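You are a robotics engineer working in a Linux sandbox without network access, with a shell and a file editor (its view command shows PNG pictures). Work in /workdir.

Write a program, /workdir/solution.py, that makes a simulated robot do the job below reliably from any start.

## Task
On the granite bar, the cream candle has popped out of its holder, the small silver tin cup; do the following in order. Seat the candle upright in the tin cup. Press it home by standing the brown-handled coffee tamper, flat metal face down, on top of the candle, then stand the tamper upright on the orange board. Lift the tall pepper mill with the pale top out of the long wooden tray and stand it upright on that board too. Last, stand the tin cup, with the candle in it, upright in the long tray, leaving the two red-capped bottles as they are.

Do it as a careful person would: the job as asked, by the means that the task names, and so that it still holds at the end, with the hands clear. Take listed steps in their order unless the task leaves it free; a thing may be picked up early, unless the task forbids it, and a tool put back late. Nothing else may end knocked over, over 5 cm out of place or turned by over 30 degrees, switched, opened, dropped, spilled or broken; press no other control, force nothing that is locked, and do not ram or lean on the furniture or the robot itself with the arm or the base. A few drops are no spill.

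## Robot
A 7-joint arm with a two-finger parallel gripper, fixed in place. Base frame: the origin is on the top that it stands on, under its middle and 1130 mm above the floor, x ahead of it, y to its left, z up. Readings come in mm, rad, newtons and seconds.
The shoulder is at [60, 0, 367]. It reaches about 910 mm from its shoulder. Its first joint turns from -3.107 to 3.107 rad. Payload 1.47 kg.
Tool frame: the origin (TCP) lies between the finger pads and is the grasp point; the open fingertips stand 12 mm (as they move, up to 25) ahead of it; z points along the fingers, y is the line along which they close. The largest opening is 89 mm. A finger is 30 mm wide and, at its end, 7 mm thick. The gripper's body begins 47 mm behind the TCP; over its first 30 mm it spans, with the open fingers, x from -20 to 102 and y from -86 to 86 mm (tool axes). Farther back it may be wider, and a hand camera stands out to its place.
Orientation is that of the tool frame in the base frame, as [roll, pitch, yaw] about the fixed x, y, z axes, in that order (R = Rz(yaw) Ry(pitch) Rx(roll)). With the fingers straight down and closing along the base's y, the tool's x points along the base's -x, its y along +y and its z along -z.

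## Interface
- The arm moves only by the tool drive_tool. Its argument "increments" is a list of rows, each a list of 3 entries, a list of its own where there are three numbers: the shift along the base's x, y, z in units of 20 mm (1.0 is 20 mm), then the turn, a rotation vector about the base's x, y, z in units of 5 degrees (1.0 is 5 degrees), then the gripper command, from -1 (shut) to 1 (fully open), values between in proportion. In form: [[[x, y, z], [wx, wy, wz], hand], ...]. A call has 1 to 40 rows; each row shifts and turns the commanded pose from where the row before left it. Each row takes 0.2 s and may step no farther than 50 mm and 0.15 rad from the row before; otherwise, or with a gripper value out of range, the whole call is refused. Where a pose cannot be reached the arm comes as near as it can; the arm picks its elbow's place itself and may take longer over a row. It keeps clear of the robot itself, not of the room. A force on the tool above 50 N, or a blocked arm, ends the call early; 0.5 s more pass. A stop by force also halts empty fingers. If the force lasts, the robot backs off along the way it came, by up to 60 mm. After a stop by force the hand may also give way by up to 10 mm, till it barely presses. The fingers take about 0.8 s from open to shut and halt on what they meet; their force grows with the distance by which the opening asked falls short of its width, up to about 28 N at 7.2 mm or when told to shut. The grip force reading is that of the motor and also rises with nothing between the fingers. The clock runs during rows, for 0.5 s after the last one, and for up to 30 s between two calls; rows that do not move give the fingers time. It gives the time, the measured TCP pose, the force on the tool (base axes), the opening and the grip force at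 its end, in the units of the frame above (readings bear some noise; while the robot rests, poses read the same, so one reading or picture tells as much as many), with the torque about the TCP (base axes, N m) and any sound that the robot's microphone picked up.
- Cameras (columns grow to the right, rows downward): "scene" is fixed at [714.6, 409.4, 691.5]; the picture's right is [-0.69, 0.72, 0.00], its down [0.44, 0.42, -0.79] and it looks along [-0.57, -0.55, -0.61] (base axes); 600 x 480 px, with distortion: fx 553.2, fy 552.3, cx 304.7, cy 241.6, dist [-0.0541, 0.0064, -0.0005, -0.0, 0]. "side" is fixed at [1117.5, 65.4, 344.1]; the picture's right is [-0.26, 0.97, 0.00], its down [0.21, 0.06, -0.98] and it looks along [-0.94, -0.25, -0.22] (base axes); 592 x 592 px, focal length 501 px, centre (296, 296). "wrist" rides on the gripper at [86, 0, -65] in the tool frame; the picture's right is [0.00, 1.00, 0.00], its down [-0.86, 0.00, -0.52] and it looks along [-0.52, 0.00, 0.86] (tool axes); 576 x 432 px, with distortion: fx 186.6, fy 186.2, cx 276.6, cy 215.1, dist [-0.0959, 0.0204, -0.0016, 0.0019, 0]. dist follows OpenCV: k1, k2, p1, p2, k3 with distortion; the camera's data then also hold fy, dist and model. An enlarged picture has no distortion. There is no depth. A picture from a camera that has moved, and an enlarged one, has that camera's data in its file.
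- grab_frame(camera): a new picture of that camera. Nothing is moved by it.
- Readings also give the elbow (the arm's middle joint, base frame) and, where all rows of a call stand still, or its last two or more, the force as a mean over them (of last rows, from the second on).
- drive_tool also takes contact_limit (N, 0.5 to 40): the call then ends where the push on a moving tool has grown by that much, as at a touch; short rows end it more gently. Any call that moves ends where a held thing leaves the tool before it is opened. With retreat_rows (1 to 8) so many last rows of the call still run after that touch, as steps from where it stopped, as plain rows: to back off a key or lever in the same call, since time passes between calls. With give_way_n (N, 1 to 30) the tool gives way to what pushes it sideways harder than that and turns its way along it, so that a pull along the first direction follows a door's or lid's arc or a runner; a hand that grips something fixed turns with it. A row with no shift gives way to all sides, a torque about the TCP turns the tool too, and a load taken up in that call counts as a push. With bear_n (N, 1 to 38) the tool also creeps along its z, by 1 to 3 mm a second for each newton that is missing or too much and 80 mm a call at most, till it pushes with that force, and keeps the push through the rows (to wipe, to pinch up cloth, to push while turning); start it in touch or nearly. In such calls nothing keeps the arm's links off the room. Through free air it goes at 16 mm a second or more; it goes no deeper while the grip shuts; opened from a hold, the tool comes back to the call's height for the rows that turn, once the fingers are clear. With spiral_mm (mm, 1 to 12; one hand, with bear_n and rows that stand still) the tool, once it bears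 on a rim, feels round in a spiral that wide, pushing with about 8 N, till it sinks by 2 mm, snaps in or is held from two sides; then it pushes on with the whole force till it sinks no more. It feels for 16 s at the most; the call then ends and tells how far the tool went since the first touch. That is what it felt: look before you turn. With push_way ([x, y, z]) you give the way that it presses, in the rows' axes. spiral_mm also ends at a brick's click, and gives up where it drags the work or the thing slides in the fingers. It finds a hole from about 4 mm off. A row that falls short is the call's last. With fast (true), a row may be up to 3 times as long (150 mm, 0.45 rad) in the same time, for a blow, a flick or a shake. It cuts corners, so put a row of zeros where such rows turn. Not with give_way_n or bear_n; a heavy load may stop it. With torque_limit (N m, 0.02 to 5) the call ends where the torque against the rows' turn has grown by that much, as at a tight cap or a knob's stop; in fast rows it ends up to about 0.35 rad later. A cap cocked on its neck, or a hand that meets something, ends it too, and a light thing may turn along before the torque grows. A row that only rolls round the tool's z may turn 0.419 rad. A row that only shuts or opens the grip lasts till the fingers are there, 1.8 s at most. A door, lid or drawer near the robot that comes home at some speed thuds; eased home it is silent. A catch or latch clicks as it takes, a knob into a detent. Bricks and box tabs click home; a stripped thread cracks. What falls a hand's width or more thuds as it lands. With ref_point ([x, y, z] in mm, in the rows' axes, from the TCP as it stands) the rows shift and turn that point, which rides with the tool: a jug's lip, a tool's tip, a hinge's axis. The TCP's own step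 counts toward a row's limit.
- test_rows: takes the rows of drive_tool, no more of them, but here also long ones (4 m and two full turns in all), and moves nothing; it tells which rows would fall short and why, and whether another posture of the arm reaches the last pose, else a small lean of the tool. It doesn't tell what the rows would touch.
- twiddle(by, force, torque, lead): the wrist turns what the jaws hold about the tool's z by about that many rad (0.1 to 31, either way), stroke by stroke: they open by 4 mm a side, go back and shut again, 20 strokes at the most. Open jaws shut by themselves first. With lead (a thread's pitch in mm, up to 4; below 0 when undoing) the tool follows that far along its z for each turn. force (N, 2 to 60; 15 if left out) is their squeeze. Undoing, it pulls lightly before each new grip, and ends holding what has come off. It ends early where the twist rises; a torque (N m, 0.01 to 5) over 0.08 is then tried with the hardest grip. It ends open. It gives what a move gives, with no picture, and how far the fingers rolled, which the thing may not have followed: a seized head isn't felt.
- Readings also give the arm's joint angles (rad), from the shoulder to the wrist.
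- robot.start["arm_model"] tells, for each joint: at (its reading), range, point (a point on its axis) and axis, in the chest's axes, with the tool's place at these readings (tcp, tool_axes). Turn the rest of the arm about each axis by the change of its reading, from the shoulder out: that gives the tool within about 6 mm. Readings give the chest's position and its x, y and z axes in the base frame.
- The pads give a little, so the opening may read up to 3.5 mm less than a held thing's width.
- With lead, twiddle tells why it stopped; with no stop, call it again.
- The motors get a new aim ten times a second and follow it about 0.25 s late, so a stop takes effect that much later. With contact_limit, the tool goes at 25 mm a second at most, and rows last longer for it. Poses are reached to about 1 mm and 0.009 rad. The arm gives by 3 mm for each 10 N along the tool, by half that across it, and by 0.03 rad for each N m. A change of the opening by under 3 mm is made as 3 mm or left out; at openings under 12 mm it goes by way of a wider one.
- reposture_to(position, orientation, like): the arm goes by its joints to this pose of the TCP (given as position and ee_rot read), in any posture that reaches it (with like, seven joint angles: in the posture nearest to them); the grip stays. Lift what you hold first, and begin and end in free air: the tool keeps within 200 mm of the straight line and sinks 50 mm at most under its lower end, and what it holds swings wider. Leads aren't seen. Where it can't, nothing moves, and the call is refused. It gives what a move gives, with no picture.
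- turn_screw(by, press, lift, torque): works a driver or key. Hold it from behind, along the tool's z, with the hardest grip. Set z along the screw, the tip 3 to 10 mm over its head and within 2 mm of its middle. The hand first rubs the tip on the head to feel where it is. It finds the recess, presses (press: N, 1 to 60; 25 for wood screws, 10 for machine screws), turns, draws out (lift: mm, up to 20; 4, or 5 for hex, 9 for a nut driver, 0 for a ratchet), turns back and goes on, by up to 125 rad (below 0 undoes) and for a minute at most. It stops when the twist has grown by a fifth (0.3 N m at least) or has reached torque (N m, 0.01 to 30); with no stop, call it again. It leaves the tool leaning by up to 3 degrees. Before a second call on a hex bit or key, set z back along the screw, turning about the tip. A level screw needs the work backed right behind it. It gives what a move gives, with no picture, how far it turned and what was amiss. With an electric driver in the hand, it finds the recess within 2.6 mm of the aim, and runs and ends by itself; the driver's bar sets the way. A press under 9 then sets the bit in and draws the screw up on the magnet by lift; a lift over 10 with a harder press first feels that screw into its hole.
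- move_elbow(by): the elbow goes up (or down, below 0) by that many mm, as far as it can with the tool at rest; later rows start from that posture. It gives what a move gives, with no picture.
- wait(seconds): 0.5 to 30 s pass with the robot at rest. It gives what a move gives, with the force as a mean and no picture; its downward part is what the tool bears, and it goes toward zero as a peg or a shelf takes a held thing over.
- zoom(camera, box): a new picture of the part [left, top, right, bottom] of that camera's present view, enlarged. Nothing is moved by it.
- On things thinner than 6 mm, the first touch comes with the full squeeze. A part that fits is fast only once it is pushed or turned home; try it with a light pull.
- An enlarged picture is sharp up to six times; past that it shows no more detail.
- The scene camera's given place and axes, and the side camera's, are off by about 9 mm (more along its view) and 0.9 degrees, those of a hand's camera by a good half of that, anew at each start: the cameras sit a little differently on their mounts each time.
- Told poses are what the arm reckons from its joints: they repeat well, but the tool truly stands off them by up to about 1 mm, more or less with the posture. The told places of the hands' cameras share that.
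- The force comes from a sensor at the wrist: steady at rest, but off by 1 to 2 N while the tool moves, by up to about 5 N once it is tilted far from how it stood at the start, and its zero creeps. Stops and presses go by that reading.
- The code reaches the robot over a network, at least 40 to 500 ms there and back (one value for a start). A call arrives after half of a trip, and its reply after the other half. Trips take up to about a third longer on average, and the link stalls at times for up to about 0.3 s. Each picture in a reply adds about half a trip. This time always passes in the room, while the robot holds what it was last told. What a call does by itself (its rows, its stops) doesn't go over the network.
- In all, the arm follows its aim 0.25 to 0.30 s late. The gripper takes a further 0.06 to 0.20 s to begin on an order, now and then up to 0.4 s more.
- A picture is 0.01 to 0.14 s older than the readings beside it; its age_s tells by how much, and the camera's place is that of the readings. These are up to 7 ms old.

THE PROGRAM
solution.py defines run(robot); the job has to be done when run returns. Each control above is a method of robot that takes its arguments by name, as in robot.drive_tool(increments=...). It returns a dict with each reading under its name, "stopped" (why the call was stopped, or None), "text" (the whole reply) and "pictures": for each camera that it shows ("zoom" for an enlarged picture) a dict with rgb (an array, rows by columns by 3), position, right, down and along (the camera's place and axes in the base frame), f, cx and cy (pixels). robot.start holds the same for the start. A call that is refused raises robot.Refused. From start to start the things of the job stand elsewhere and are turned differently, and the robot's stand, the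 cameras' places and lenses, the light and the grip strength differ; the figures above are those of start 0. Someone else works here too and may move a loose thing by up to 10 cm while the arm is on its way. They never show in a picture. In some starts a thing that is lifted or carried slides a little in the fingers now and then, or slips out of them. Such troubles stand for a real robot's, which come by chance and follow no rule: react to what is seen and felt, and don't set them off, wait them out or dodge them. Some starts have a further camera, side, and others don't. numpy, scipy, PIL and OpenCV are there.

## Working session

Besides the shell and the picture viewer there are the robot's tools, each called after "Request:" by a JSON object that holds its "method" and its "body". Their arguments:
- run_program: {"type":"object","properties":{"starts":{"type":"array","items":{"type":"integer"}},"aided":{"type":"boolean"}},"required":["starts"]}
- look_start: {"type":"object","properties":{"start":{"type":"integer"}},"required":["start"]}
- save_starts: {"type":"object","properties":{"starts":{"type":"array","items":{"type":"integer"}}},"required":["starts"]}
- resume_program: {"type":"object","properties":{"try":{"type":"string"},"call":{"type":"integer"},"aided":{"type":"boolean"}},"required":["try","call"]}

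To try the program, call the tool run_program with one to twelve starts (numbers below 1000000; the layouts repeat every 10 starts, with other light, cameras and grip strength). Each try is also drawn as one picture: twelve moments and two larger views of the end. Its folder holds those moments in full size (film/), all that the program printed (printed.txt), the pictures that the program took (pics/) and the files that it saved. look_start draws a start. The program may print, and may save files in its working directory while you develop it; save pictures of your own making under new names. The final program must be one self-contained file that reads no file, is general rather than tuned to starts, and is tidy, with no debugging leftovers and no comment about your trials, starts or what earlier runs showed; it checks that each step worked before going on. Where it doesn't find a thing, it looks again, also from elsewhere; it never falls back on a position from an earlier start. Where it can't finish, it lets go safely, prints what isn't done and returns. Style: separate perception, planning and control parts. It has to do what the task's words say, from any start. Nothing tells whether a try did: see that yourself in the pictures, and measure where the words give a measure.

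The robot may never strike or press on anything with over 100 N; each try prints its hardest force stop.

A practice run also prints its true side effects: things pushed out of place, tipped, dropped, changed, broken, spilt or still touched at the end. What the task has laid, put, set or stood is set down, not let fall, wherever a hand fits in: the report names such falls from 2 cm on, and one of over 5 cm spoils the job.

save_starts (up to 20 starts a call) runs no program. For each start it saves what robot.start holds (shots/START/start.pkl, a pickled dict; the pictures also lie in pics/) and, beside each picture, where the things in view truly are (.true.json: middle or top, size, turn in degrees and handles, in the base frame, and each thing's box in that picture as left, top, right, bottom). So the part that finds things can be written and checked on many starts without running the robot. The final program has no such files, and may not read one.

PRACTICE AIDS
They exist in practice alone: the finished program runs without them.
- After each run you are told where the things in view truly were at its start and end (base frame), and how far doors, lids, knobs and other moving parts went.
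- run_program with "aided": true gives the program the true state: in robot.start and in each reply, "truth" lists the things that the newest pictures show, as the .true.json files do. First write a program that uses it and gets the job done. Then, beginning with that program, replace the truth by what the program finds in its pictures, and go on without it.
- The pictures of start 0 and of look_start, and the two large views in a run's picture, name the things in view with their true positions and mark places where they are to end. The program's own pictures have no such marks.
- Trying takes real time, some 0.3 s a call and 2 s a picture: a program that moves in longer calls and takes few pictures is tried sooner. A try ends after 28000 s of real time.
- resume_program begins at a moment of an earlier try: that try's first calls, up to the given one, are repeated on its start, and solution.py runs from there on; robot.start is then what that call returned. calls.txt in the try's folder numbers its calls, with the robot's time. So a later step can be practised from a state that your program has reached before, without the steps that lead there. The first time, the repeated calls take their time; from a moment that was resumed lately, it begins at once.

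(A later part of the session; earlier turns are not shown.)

```bash
cd /workdir && wc -l src/*.py && cat build.sh && cat src/a_models.py && cat src/f_job.py
```

```text
  342 src/a_models.py
  346 src/b_perception.py
  167 src/c_eyes.py
  240 src/d_planning.py
   54 src/dev.py
  222 src/e_control.py
  166 src/f_job.py
 1537 total
#!/bin/bash
cd /workdir
if [ "$1" = final ]; then cat src/[a-f]_*.py | grep -v '#DEV' > solution.py
else cat src/[a-f]_*.py src/dev.py $1 > solution.py; fi
python3 -m py_compile solution.py
"""Seat a candle in its tin cup, tamp it home, and tidy tamper, pepper mill and cup away.

The parts, in order: models of the things and the hand, perception, planning,
control, and the job itself. Lengths are in mm, angles in rad, forces in N.
A pose of a thing is six numbers: its middle and the unit vector of its axis
(for board and tray, of the long side).
"""
import itertools
from dataclasses import dataclass

import cv2
import numpy as np
from scipy import ndimage
from scipy.optimize import least_squares
from scipy.spatial.transform import Rotation

UP = np.array([0.0, 0.0, 1.0])


class Setback(Exception):
    """A step did not go as planned; the scene has to be looked at afresh."""


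def unit(v):
    return v / np.maximum(np.linalg.norm(v, axis=-1, keepdims=True), 1e-9)


def wrap(angle):
    return (angle + np.pi) % (2 * np.pi) - np.pi


def level(angle):
    """Level unit vectors with these headings."""
    return np.stack([np.cos(angle), np.sin(angle), np.zeros_like(angle)], -1)


def swing(start, end):
    """The smallest rotation that takes one unit vector to another."""
    normal = np.cross(start, end)
    return Rotation.from_rotvec(unit(normal) * np.arctan2(np.linalg.norm(normal), start @ end)).as_matrix()


def tilt(pose):
    return np.arccos(np.clip(pose[5], -1, 1))


def lattice(low, high, step):
    """A grid of points on the bar's plane."""
    x, y = np.meshgrid(np.arange(low[0], high[0], step), np.arange(low[1], high[1], step), indexing="ij")
    return np.dstack([x, y, np.zeros_like(x)]).astype(float)


def solid_distance(*excesses):
    """Signed distance to a solid, from how far a point lies beyond each pair of its faces."""
    excess = np.stack(excesses)
    return np.linalg.norm(np.maximum(excess, 0), axis=0) + np.minimum(excess.max(0), 0)


def climb(score, mean, spread, rounds, batch=96):
    """Cross-entropy search for the argument with the highest score; gives both."""
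    random = np.random.default_rng(0)
    covariance = np.eye(len(mean)) * np.square(spread)
    best = mean
    for _ in range(rounds):
        tries = random.multivariate_normal(mean, covariance, batch)
        tries[:2] = best, mean
        scores = score(tries)
        elite = tries[np.argsort(-scores)[:batch // 8]]
        covariance = 0.25 * covariance + 0.75 * (elite - mean).T @ (elite - mean) / len(elite)
        best, mean = elite[0], elite.mean(0)
    return best, scores.max()


# ======================================================================= models

class Round:
    """A turned thing.

    profile: (radius, height, how plainly that ring shows as a crease), up the outside.
    tints: (radius, height, colour) of rings within it that show in that colour.
    """

    def __init__(self, name, profile, tints=(), hollow=False):
        self.name, self.hollow = name, hollow
        self.radii, heights, self.creases = np.array(profile, float).T
        self.height, self.radius = heights.max(), self.radii.max()
        self.levels = heights - self.height / 2
        self.size = np.hypot(self.radius, self.height / 2)
        self.tints = [(r, z - self.height / 2, colour) for r, z, colour in tints]
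        sides = unit(np.c_[np.diff(self.levels), -np.diff(self.radii)])
        self.normals = np.vstack([[0, -1], sides, [0, 1]])
        self.outer = len(profile) - hollow

    def standing(self, foot):
        return np.concatenate([foot + UP * self.height / 2, np.broadcast_to(UP, np.shape(foot))], -1)

    def lying(self, places, headings):
        """Poses of rest on the side: on the foot's rim and the ring that touches down next."""
        upper = self.levels > 0
        foot = np.argmax(np.where(self.levels < -self.height / 4, self.radii, 0))
        slope = np.arctan(np.max((self.radii[upper] - self.radii[foot]) / (self.levels[upper] - self.levels[foot])))
        rise = self.radii[foot] * np.cos(slope) - self.levels[foot] * np.sin(slope)
        return np.c_[places + UP * rise, level(headings) * np.cos(slope) + UP * np.sin(slope)]

    def point(self, pose, height):
        """The point of the axis at this height over the foot."""
        return pose[..., :3] + pose[..., 3:] * (height - self.height / 2)

    def lowest(self, pose):
        upright = pose[..., 5:]
        return pose[..., 2] + (self.levels * upright - self.radii * np.sqrt(np.maximum(1 - upright ** 2, 0))).min(-1)

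    def highest(self, pose):
        return -self.lowest(-pose)

    def balls(self, pose):
        """Balls (x, y, z, radius) along the axis that together cover the thing, seen from above."""
        levels = np.linspace(-1, 1, 3 + int(self.height // 100)) * (self.height / 2 - 10)
        return np.c_[pose[:3] + np.outer(levels, pose[3:]), np.full(len(levels), self.radius)]

    def level_distance(self, pose, points):
        balls = self.balls(pose)
        return np.linalg.norm(points[..., None, :2] - balls[:, :2], axis=-1).min(-1) - self.radius

    def distance(self, pose, points):
        offset = points - pose[:3]
        along = offset @ pose[3:]
        across = np.sqrt(np.maximum(np.square(offset).sum(-1) - along ** 2, 0))
        radius = np.interp(along, self.levels[:self.outer], self.radii[:self.outer])
        return solid_distance(across - radius, np.abs(along) - self.height / 2)

    @staticmethod
    def _frames(poses, eye):
        """Frames on the axis with x toward the eye, and the eye's x and z in them."""
        axis, sight = poses[:, 3:], eye - poses[:, :3] + 1e-3
        over = (sight * axis).sum(1, keepdims=True)
        aside = sight - over * axis
        frames = np.stack([unit(aside), np.cross(axis, unit(aside)), axis], 1)
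        return frames, np.linalg.norm(aside, axis=1, keepdims=True), over

    def patches(self, poses, eye):
        frames = self._frames(poses, eye)[0]
        ring = level(np.arange(4) * np.pi / 2)
        return [(poses[:, None, :3] + (ring * r + UP * z) @ frames, colour) for r, z, colour in self.tints]

    def outline(self, poses, eye):
        """Points of the edges that show from the eye, steps along the edges, and weights."""
        frames, aside, over = self._frames(poses, eye)
        pieces = [self._ring(k, aside, over) for k in range(self.outer)]
        pieces += [self._flank(k, side, aside, over) for k in range(self.outer - 1) for side in (-1, 1)
                   if self.levels[k + 1] - self.levels[k] > 6]
        points, steps, weights = (np.concatenate(part, 1) for part in zip(*pieces))
        x, y, z = np.moveaxis(points, -1, 0)
        for radius, height in zip(self.radii[:self.outer], self.levels):
            share = (height - z) / (over - z + 1e-6)
            behind = (x + share * (aside - x)) ** 2 + (y - share * y) ** 2 < (radius - 0.5) ** 2
            weights = weights * ~(behind & (share > 0) & (share < 1))
        return poses[:, None, :3] + points @ frames, steps @ frames, weights

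    def _ring(self, k, aside, over, count=28):
        around = level((np.arange(count) + k * 0.4) * 2 * np.pi / count)
        radius, height = self.radii[k], self.levels[k]
        below, above = (n[0] * (aside * around[:, 0] - radius) + n[1] * (over - height) > 0
                        for n in self.normals[k:k + 2])
        weights = (below ^ above) + (below & above) * self.creases[k]
        shape = weights.shape + (3,)
        return (np.broadcast_to(around * radius + UP * height, shape),
                np.broadcast_to(np.cross(UP, around) * radius * 2 * np.pi / count, shape), weights)

    def _flank(self, k, side, aside, over):
        widening, rise = self.radii[k + 1] - self.radii[k], self.levels[k + 1] - self.levels[k]
        count = int(np.clip(rise // 6, 1, 12))
        share = ((np.arange(count) + 0.5) / count)[:, None]
        cosine = (self.radii[k] + widening / rise * (over - self.levels[k])) / aside
        around = level(side * np.arccos(np.clip(cosine, -1, 1)))
        points = around * (self.radii[k] + share * widening) + UP * (self.levels[k] + share * rise)
        return (points, np.broadcast_to((around * widening + UP * rise) / count, points.shape),
                np.broadcast_to(np.abs(cosine) < 1, points.shape[:2]))

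    def _net(self, angles, spacing):
        """Points of the surface in the thing's own frame, ring over ring."""
        counts = np.r_[0, np.cumsum(np.ceil(np.hypot(np.diff(self.radii), np.diff(self.levels)) / spacing))]
        radii, levels = (np.interp(np.arange(counts[-1] + 1), counts, v)[:, None, None] for v in (self.radii, self.levels))
        return level(angles) * radii + UP * levels

    def near_side(self, poses, eye):
        """A fine net of points on the side that faces the eye."""
        return poses[:, None, None, :3] + self._net(np.linspace(-0.9, 0.9, 13), 0.7) @ self._frames(poses, eye)[0][:, None]

    def facets(self, pose):
        net = pose[:3] + self._net(np.linspace(0, 2 * np.pi, 17), self.size / 6) @ swing(UP, pose[3:]).T
        return np.stack([net[:-1, :-1], net[:-1, 1:], net[1:, 1:], net[1:, :-1]], 2).reshape(-1, 4, 3)


class Oblong:
    """A level box; with a wall it is open at the top. tints: (inset from the top's edge, colour)."""

    def __init__(self, name, size, tints=(), wall=None, floor=None):
        self.name, self.tints, self.wall = name, tints, wall
        self.half = np.array(size) / 2
        self.height, self.size = size[2], np.linalg.norm(self.half)
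        self.floor = self.height if floor is None else floor

    @staticmethod
    def frame(pose):
        axis = pose[..., 3:]
        return np.stack([axis, np.cross(UP, axis), np.broadcast_to(UP, axis.shape)], -2)

    def _border(self, inset, spacing):
        """Points round the top, and the steps from one to the next."""
        corners = np.array([[1, 1, 1], [-1, 1, 1], [-1, -1, 1], [1, -1, 1]]) * (self.half - [inset, inset, 0])
        points, steps = [], []
        for start, end in zip(corners, np.roll(corners, -1, 0)):
            count = int(np.ceil(np.linalg.norm(end - start) / spacing))
            points += [start + (end - start) * (k + 0.5) / count for k in range(count)]
            steps += [(end - start) / count] * count
        return np.array(points), np.array(steps)

    def floor_height(self, pose):
        return pose[2] - self.height / 2 + self.floor

    def inset(self, pose, points):
        """How far points lie within the outline, seen from above."""
        return (self.half - np.abs((points - pose[:3]) @ self.frame(pose).T))[..., :2].min(-1)

    def highest(self, pose):
        return pose[2] + self.height / 2

    def level_distance(self, pose, points):
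        excess = np.abs((points - pose[:3]) @ self.frame(pose).T) - self.half
        return solid_distance(excess[..., 0], excess[..., 1])

    def distance(self, pose, points):
        across = self.level_distance(pose, points)
        if self.wall:
            across = np.maximum(across, -across - self.wall)
        return solid_distance(across, np.abs(points[..., 2] - pose[2]) - self.half[2])

    def patches(self, poses, _eye):
        return [(poses[:, None, :3] + self._border(inset, 75)[0] @ self.frame(poses), colour)
                for inset, colour in self.tints]

    def outline(self, poses, _eye):
        borders = [self._border(inset, 12) for inset in ([0, self.wall] if self.wall else [0])]
        points, steps = (np.vstack(part) @ self.frame(poses) for part in zip(*borders))
        return poses[:, None, :3] + points, steps, np.ones(points.shape[:2])

    def facets(self, pose):
        points, steps = self._border(0, 40)
        start, end, drop = points - steps / 2, points + steps / 2, UP * self.height
        quads = [np.stack([start, end, end - drop, start - drop], 1)]
        if not self.wall:
            quads.append(np.stack([start, end, end * UP, start * UP], 1))
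        return pose[:3] + np.vstack(quads) @ self.frame(pose)


CANDLE = Round("candle", [(21.8, 0, 0), (21.8, 68.5, 0.5), (20.4, 70, 0)],
               [(13, 20, "cream"), (13, 62, "cream")])
CUP = Round("tin cup", [(24.8, 0, 0), (34.6, 50.2, 1), (32.6, 50.6, 0.7), (22.8, 4, 0)],
            [(14, 15, "metal"), (20, 42, "metal")], hollow=True)
FILLED_CUP = Round("cup with the candle", [(24.8, 0, 0), (34.6, 50.2, 1), (32.6, 50.6, 0.7), (21.8, 50.7, 0),
                                           (21.8, 72.5, 0.5), (20.4, 74, 0)], [(12, 60, "cream"), (12, 72, "cream")])
TAMPER = Round("tamper", [(27.6, 0, 0), (28.3, 12, 0.7), (26.3, 14, 0.7), (14, 14.1, 1), (12.5, 42, 0),
                          (19.8, 72, 0), (16.4, 85, 0.3)],
               [(7, 45, "brown"), (11, 76, "brown")])
MILL = Round("pepper mill", [(30, 0, 0), (30, 169, 1), (32, 197, 0), (30, 214, 0), (27.5, 228, 0), (30.5, 238, 0),
                             (20.5, 247, 0)], [(18, 50, "dark"), (18, 190, "pale"), (18, 238, "pale")])
BOTTLES = [Round("bottle", [(34, 0, 0), (34, 140, 0), (16, 198, 1), (16.5, 218, 1), (17, 235, 0)],
                 [(9, 230, "red")]) for _ in range(2)]
BOARD = Oblong("orange board", (300, 190, 4), [(10, "orange"), (40, "orange")])
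TRAY = Oblong("long tray", (300, 110, 55), [(4, "brown"), (30, "dark")], wall=8, floor=9)
MAT_THICKNESS = 3.5
CUP_FLOOR = 4.0
WICK = 9.0

ROBOT_PARTS = [
    (Oblong("stand", (272, 345, 100)), np.array([1.0, 43.5, 50, 1, 0, 0])),
    (Round("column", [(62, 0, 0), (62, 330, 0)]), np.array([60.0, 0, 265, 0, 0, 1])),
]
SHOULDER = np.array([60.0, 0.0, 367.0])
FULL_OPENING = 88.8


def fingertip(opening):
    """How far the fingertips stand ahead of the TCP; they swing forward as they shut."""
    return np.sqrt(55.0 ** 2 - (opening / 2 - 8.9) ** 2) - 30.0


def finger_balls(opening):
    """The fingers and their links as balls (x, y, z, radius) in the tool frame."""
    pad, tip = opening / 2, fingertip(opening)
    one = [(x, pad + 4, tip - back, 4) for x in (-11, 0, 11) for back in (4, 15, 26, 37)]
    one += [(0, pad + 8, tip - 15, 8), (0, pad + 9, tip - 30, 9), (0, pad + 16, tip - 48, 14),
            (0, pad + 27, tip - 62, 10), (0, 42 + 0.39 * opening, -70, 10)]
    return np.vstack([one, np.multiply(one, [1, -1, 1, 1])])


PALM_BALLS = np.array([(x, y, -55, 8) for x in (-12, 12) for y in range(-42, 43, 14)], float)
BODY_BALLS = np.array([
    (0, -30, -72, 22), (0, 0, -72, 22), (0, 30, -72, 22), (0, -22, -102, 29), (0, 22, -102, 29),
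    (0, -8, -135, 38), (0, 8, -135, 38), (0, 0, -175, 42), (0, -44, -172, 12), (0, 0, -220, 48), (0, 0, -265, 50),
    (-38, 0, -101, 28), (91, 0, -82, 20), (64, 0, -104, 10)], float)

FINGERS_DOWN = np.diag([1.0, -1.0, -1.0])


def tool_axes(stance):
    """A stance of the hand is the TCP, the heading of the camera's side, and the roll and lean from straight down."""
    flat = np.reshape(stance, (-1, 6))
    turn = Rotation.from_rotvec(flat[:, 3:4] * UP) * Rotation.from_rotvec(np.c_[flat[:, 4:], np.zeros(len(flat))])
    return (turn.as_matrix() @ FINGERS_DOWN).reshape(np.shape(stance)[:-1] + (3, 3))


def roll_and_lean(upward):
    """The roll and lean at which this direction of the tool frame points up."""
    return Rotation.from_matrix(swing(FINGERS_DOWN @ upward, UP)).as_rotvec()[:2]


def bearing(points):
    return np.arctan2(points[..., 1] - SHOULDER[1], points[..., 0] - SHOULDER[0])


class Load:
    """A thing in the fingers, with its pose in the tool frame and the opening that it leaves."""

    def __init__(self, shape, pose, stance, opening):
        self.shape, self.opening = shape, opening
        axes = tool_axes(stance) * [1, 0, 1]  # the fingers draw the thing into their middle plane
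        self.first_seat = np.r_[(pose[:3] - stance[:3]) @ axes, unit(pose[3:] @ axes)]
        self.first_look = None
        self.slip = np.zeros(3)

    def seat(self, slip=None):
        """The pose in the tool frame after a slip: a slide along its axis, and a swivel and a roll in degrees."""
        middle, axis, across = self.first_seat[:3], self.first_seat[3:], np.array([0.0, 1.0, 0.0])
        turns = [np.radians(np.r_[toward * (middle @ axis), toward]) for toward in (np.cross(across, axis), across)]
        seat = self.first_seat + (self.slip if slip is None else slip) @ np.array([np.r_[-axis, 0, 0, 0], *turns])
        return np.concatenate([seat[..., :3], unit(seat[..., 3:])], -1)

    def pose(self, stance, slip=None):
        axes, seat = tool_axes(stance), self.seat(slip)[..., None]
        return np.concatenate([stance[..., :3] + (axes @ seat[..., :3, :])[..., 0], (axes @ seat[..., 3:, :])[..., 0]], -1)


# ====================================================================== the job

class Job:
    """Does the first step that the scene shows to be open, over and over, till none is left."""
    MAX_SETBACKS = 14
    SEAT_FORCE, PRESS_FORCE = 9.0, 25.0

    def __init__(self, robot):
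        self.robot = robot
        self.scene, self.arm = Scene(), Arm(robot)
        self.eyes, self.planner = Eyes(robot, self.arm, self.scene), Planner(self.scene)
        self.hand = Handler(self.arm, self.eyes, self.planner, self.scene)
        self.pressed = False

    def view_from(self, x, y, heading=0.0, height=TRAVEL_HEIGHT):
        self.hand.travel(np.array([x, y, height, heading, 0, 0]))
        return self.eyes.look()

    def first_look(self):
        """Map the bar in a sweep along it, and calibrate the camera with two low views over the board."""
        views = [self.view_from(300, y, heading) for y, heading in ((-290, -0.5), (-90, 0.0), (110, 0.5))]
        self.eyes.map_bar(views)
        self.scene.bar.find_fixtures(views, self.scene.bodies())
        far = [y for y in range(200, 420, 20) if self.scene.bar.room(np.linspace([300, 110], [300, y])).min() > 170]
        self.stations = [-490, -290, -90, 110] + far[-1:]
        views += [self.view_from(300, y) for y in far[-1:] + [-490]]
        self.eyes.map_bar(views)
        self.find_things(views)
        self.scene.bar.find_fixtures(views, self.scene.bodies())
        middle = self.scene.poses[BOARD]
        for twist in (-1.5, 1.5):
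            stances = np.array([[*middle[:2], z, bearing(middle) + twist, 0, 0] for z in (170, 230, TRAVEL_HEIGHT)])
            stance = stances[np.argmax(self.planner.cramp(stances, FULL_OPENING, ()) < 3)]
            views.append(self.view_from(*stance[:2], stance[3], stance[2]))
        self.eyes.map_bar(views)
        self.find_things(views)
        self.scene.bar.find_fixtures(views, self.scene.bodies())
        dlog("mount", self.eyes.mount[:3], np.degrees(self.eyes.mount[3:]))  #DEV
        self.mapped = True

    mapped = False

    def find_things(self, views):
        """Find all things afresh; for one that doesn't show, look again from elsewhere."""
        extra = [(x, y, heading) for x, heading in ((380, 0.9), (240, -0.9)) for y in self.stations]
        self.scene.poses.clear()
        for station in [None] + extra:
            if station:
                views.append(self.view_from(*station))
            missing = self.eyes.find_all(views, may_have_fallen=self.mapped)
            if not missing:
                return
        raise Setback(f"the {missing[0]} is nowhere to be seen")

    def look_round(self):
        self.hand.rise()
        self.arm.set_opening(FULL_OPENING)
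        if not self.mapped:
            self.first_look()
        else:
            self.find_things([self.view_from(300, y) for y in sorted(self.stations, reverse=bool(self.arm.aim[1] > -150))])

    def transfer(self, shape, goal):
        """Bring a thing down on the goal, still held; gives how far over the goal it rests."""
        self.hand.pick(shape, goal)
        self.hand.carry(goal)
        return self.hand.lower(goal)

    def stand(self, shape, goal):
        self.hand.pick(shape, goal)
        self.put_down(goal)

    def put_down(self, goal):
        shape = self.hand.load.shape
        self.hand.carry(goal)
        if self.hand.lower(goal) > 20:
            raise Setback(f"something is in the way under the {shape.name}")
        self.hand.let_go()
        self.hand.step_back(shape, goal)

    def inspect(self, shape):
        """Measure a thing from close by."""
        pose = self.scene.poses[shape]
        stances = np.array([[*pose[:2], z, bearing(pose) + twist, 0, 0]
                            for z in (150, 220, TRAVEL_HEIGHT) for twist in np.arange(-8, 9) / 4])
        self.hand.travel(stances[np.argmin(self.planner.cramp(stances, self.arm.opening, ()) + stances[:, 2] / 20)])
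        self.eyes.measure(shape, self.eyes.look())

    def seat_candle(self):
        poses = self.scene.poses
        self.inspect(CUP)
        floor = CUP.point(poses[CUP], CUP_FLOOR)
        proud = self.transfer(CANDLE, floor)
        if proud > 35:
            raise Setback("the candle came down on the cup's rim")
        if proud > 4:
            self.arm.bear_down(self.SEAT_FORCE)
        self.hand.let_go()
        del poses[CANDLE]
        self.hand.step_back(FILLED_CUP, CUP.point(poses.pop(CUP), 0))

    def press_candle(self):
        self.inspect(FILLED_CUP)
        top = FILLED_CUP.point(self.scene.poses[FILLED_CUP], FILLED_CUP.height)
        if not -8 < self.transfer(TAMPER, top) < 30:
            raise Setback("the tamper did not come down on the candle")
        force = self.arm.bear_down(self.PRESS_FORCE)
        home = force > 0.55 * self.PRESS_FORCE and self.hand.load_height() < top[2] + 7
        dlog("pressed", force, self.hand.load_height() - top[2])  #DEV
        self.hand.let_go()
        self.pressed = home
        self.hand.step_back(TAMPER, top)
        self.hand.grip(TAMPER)
        self.put_down(self.planner.board_spot(TAMPER))

    def open_steps(self):
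        """What is still to do, in order, as (words, action)."""
        scene, planner = self.scene, self.planner
        seated = FILLED_CUP in scene.poses
        self.pressed = self.pressed and seated and not has_fallen(scene.poses[FILLED_CUP])
        steps = [(not has_fallen(scene.poses[shape]), f"stand the {shape.name} up again",
                  lambda shape=shape: self.stand(shape, planner.free_spot(shape, scene.poses[shape])))
                 for shape in HOLDS if shape in scene.poses]
        steps += [
            (seated, "seat the candle in the cup", self.seat_candle),
            (not scene.tamper_on_candle(), "take the tamper off the candle",
             lambda: self.stand(TAMPER, planner.board_spot(TAMPER))),
            (self.pressed, "press the candle home with the tamper", self.press_candle),
            (scene.stands_on(TAMPER, BOARD), "stand the tamper on the board",
             lambda: self.stand(TAMPER, planner.board_spot(TAMPER))),
            (scene.stands_on(MILL, BOARD), "stand the pepper mill on the board",
             lambda: self.stand(MILL, planner.board_spot(MILL))),
            (seated and scene.stands_on(FILLED_CUP, TRAY), "stand the cup in the tray",
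             lambda: self.stand(FILLED_CUP, planner.tray_spot()))]
        return [(words, action) for done, words, action in steps if not done]

    def run(self):
        setbacks, fresh, known = 0, False, False
        steps = [("everything", None)]
        for _ in range(40):
            try:
                if not known:
                    self.hand.clear_hand()
                    self.look_round()
                    fresh = known = True
                steps = self.open_steps()
                if not steps and fresh:
                    print("The job is done.")
                    return
                fresh, known = False, bool(steps)
                if steps:
                    dlog("=== STEP", steps[0][0])  #DEV
                    steps[0][1]()
            except (Setback, self.robot.Refused) as setback:
                print(f"Setback: {str(setback)[:70]}")
                dlog("=== SETBACK", setback)  #DEV
                known, setbacks = False, setbacks + 1
                if setbacks > 7:
                    break
        print("Not done: " + "; ".join(words for words, _ in steps))


def run(robot):
    Job(robot).run()
```

```bash
cd /workdir && cat src/e_control.py
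```

```text
# ====================================================================== control

class Arm:
    """Drives the hand through stances and keeps track of what it was last told."""
    ROW_TIME, ROW_SHIFT, ROW_TURN, MAX_ROWS = 0.2, 20.0, np.radians(5), 40

    def __init__(self, robot):
        self.robot = robot
        self.grip = 1.0
        self._read(robot.start)
        self.aim = self.stance.copy()

    def _read(self, reply):
        position, axes = np.array(reply["position"]), Rotation.from_euler("xyz", reply["ee_rot"]).as_matrix()
        self.stance = np.r_[position, 0, roll_and_lean(axes[2])]
        turn = axes @ tool_axes(self.stance).T
        roughly = bearing(position) - reply["joint angles"][6]
        self.stance[3] = roughly + wrap(np.arctan2(turn[1, 0], turn[0, 0]) - roughly)
        self.opening, self.elbow = reply["grip_width"], np.array(reply["elbow"])
        self.force = np.array(reply.get("mean force", reply["ft_force"]))
        return reply

    def _rows(self, stances):
        stances = np.vstack([self.aim, stances])
        axes = tool_axes(stances)
        turns = Rotation.from_matrix(axes[1:] @ np.swapaxes(axes[:-1], 1, 2)).as_rotvec() / self.ROW_TURN
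        shifts = np.diff(stances[:, :3], axis=0) / self.ROW_SHIFT
        return [[shift.tolist(), turn.tolist(), self.grip] for shift, turn in zip(shifts, turns)]

    def _paced(self, way, speed):
        """One stance for each row along a way, with a gentle start and stop."""
        way, step = np.vstack([self.aim, way]), speed * self.ROW_TIME
        changes = np.diff(way, axis=0)
        rows = np.maximum(np.linalg.norm(changes[:, :3], axis=1) / step,
                          np.abs(changes[:, 3:]).sum(1) / min(0.13, step / 150))
        along = np.r_[0, np.cumsum(rows + 1e-6)]
        paces = np.r_[0.5, np.ones(int(along[-1])), 0.6, 0.25]
        stops = np.cumsum(paces) / paces.sum() * along[-1]
        return np.column_stack([np.interp(stops, along, column) for column in way.T])

    def _drive(self, stances, **options):
        """Go through stances, a row for each; gives those that were not reached, and why if it was a stop."""
        while len(stances):
            part = stances[:self.MAX_ROWS]
            stop = self._read(self.robot.drive_tool(increments=self._rows(part), **options))["stopped"]
            if stop or self._miss(part[-1]) > 2.5:
                self.aim = self.stance.copy()
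                return stances[np.argmin(self._miss(part)):], stop
            self.aim, stances = part[-1] + 0.2 * (self.stance - part[-1]), stances[self.MAX_ROWS:]
        return stances, None

    def _miss(self, stances):
        return np.abs((self.stance - stances) * [1, 1, 1, 70, 70, 70]).max(-1)

    def first_in_reach(self, stances, way_to):
        """The first stance whose way the arm can follow, else the first that it reaches with its elbow elsewhere."""
        awkward = []
        for stance in stances:
            verdict = self.robot.test_rows(increments=self._rows(way_to(stance)))
            if "would fall short" not in verdict:
                return stance
            if "another posture of the arm reaches" in verdict["text"]:
                awkward.append(stance)
        if not awkward:
            raise Setback("the hand finds no clear way to where it is needed")
        return awkward[0]

    def move(self, way, speed=180.0, **options):
        """Follow a way to its end; where the arm falls short, shift the elbow and go on."""
        end = way[-1]
        for leeway in (70, 20, 0):
            self.raise_elbow(leeway)
            way, stop = self._drive(self._paced(way, speed), **options)
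            if stop:
                raise Setback(stop.split(";")[0])
            if not len(way):
                return
        if self._miss(end) > 6:
            raise Setback("the arm fell short of its aim")

    def touch(self, stance, speed, force):
        """Move toward a stance until something is met; tells whether it was."""
        stop = self._drive(self._paced([stance], speed), contact_limit=force)[1]
        if stop and "force" not in stop:
            raise Setback(stop.split(";")[0])
        return bool(stop)

    def _stay(self, rows, **options):
        return self._read(self.robot.drive_tool(increments=[[[0, 0, 0], [0, 0, 0], self.grip]] * rows, **options))

    def bear_down(self, force):
        """Push straight down with this force for a moment; gives by how much the push grew."""
        before = self.force[2]
        self._stay(14, bear_n=force, push_way=[0, 0, -1])
        self.aim = self.stance.copy()
        return self.force[2] - before

    def set_opening(self, opening):
        self.grip = float(np.clip(2 * opening / FULL_OPENING - 1, -1, 1))
        self._stay(1)

    def raise_elbow(self, leeway):
        """Keep the elbow over the arm's line, away from the stand's pole and from what is beside the robot."""
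        if abs(np.cross(level(bearing(self.stance)), self.elbow - SHOULDER)[2]) > leeway:
            self._read(self.robot.move_elbow(by=150))
            self.aim = self.stance.copy()


class Handler:
    """Picks things up, carries them and sets them down, watching each stage."""
    SAFE_SLIP = np.array([10.0, 6.0, 6.0])

    def __init__(self, arm, eyes, planner, scene):
        self.arm, self.eyes, self.planner, self.scene = arm, eyes, planner, scene
        self.load = None

    def rise(self):
        """Draw the empty hand back and up to travel height."""
        if self.arm.aim[2] < TRAVEL_HEIGHT - 5:
            ways = [[back, raised(back)] for back in (backed(self.arm.aim, d) for d in (STANDOFF, 35, 0))]
            costs = [self.planner.cramp(np.linspace(*way, 5), self.arm.opening, ()).sum() if self.scene.bar else 0
                     for way in ways]
            self.arm.move(ways[int(np.argmin(costs))], speed=140)

    def travel(self, stance):
        self.rise()
        self.arm.move(arc(self.arm.aim, raised(stance)) + [stance])

    def pick(self, shape, goal):
        """Grip a thing in a way that lets it be stood on the goal."""
        self.rise()
        way = way_in(self.arm.first_in_reach(self.planner.grasps(shape, goal)[:25],
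                                             lambda grasp: arc(self.arm.aim, way_in(grasp)[0]) + way_in(grasp)[1:]))
        self.travel(way[0])
        self.arm.set_opening(hold_for(shape, self.scene.poses[shape]).opening)
        self.eyes.check_scene(self.eyes.look())
        self.arm.move(way[1:3], speed=140)
        view = self.eyes.look()
        self.eyes.check_scene(view, without=[shape])
        self.eyes.measure(shape, view)
        self.grip(shape)

    def grip(self, shape):
        """From just before a thing, close in on it and shut the fingers."""
        pose = self.scene.poses[shape]
        hold = hold_for(shape, pose)
        self.arm.move(way_in(grasp_stance(shape, pose, self.arm.aim[3:]))[2:], speed=25, contact_limit=6)
        self.arm.set_opening(0)
        if abs(self.arm.opening - hold.width) > 8:
            self.arm.set_opening(hold.opening)
            raise Setback(f"the fingers did not shut on the {shape.name}")
        self.load = Load(shape, pose, self.arm.stance, self.arm.opening)
        self.load.first_look = self.eyes.look(), self.load.pose(self.arm.stance)

    def holds(self):
        return self.load is not None and self.arm.opening > 20

    def _note_load(self):
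        if not self.holds():
            raise Setback(f"the {self.load.shape.name} slipped out of the fingers")
        self.scene.poses[self.load.shape] = self.load.pose(self.arm.stance)

    def carry(self, goal, watchful=True):
        """Bring the load to just over the goal, with a look at it and its surroundings after each leg."""
        load, placing = self.load, self._placing(goal)
        first_slip = load.slip
        for leg in self.planner.carry_legs(load, self.arm.aim, placing):
            self.arm.move(leg + np.r_[UP * (load.slip - first_slip)[0], 0, 0, 0], speed=70)
            self._note_load()
            view = self.eyes.look()
            self.eyes.watch_load(load, view)
            if watchful:
                if (np.r_[load.slip[0], np.abs(load.slip[1:])] > self.SAFE_SLIP).any():
                    raise Setback(f"the {load.shape.name} slid in the fingers")
                self.eyes.check_scene(view, without=[load.shape])
        if np.abs(load.slip - first_slip)[1:].max() > 1.5:
            self.arm.move([standing_stance(load, np.r_[goal[:2], self.load_height()], placing[3])], speed=70)

    def _placing(self, goal):
        def way_to(stance):
            over = [raised(s, s[2] + 60) for s in (self.arm.aim, stance)]
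            return over[:1] + arc(*over) + way_in(stance)[::-1]
        return self.arm.first_in_reach(self.planner.placings(self.load, goal, self.arm.aim[3])[:4], way_to)

    def load_height(self):
        self._note_load()
        return self.load.shape.lowest(self.scene.poses[self.load.shape])

    def lower(self, goal):
        """Lower the load straight down until it stands; gives how far over the goal it came to rest."""
        down = self.arm.aim.copy()
        down[2] += goal[2] - self.load_height() - 20
        if not self.arm.touch(down, speed=12, force=4):
            raise Setback(f"nothing was felt under the {self.load.shape.name}")
        return self.load_height() - goal[2]

    def let_go(self):
        self._note_load()
        self.arm.set_opening(self.load.opening + (10 if self.load.opening > 66 else 20))
        self.load = None

    def step_back(self, shape, goal):
        """Draw the open fingers off a thing, and see that it stands on the goal."""
        self.scene.poses[shape] = shape.standing(goal)
        self.arm.move([backed(self.arm.aim, STANDOFF + 10)], speed=70)
        self.eyes.measure(shape, self.eyes.look())

    def clear_hand(self):
        """After a setback: stand what is still held on a free place, and take the hand out of the way."""
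        if self.holds():
            goal = self.planner.free_spot(self.load.shape, self.load.pose(self.arm.stance))
            try:
                self.carry(goal, watchful=False)
            except Setback as setback:
                print(f"Setting it down where it is: {setback}")
            if self.holds():
                self.lower(goal * [1, 1, 0])
                self.let_go()
        self.load = None
        self.rise()
```

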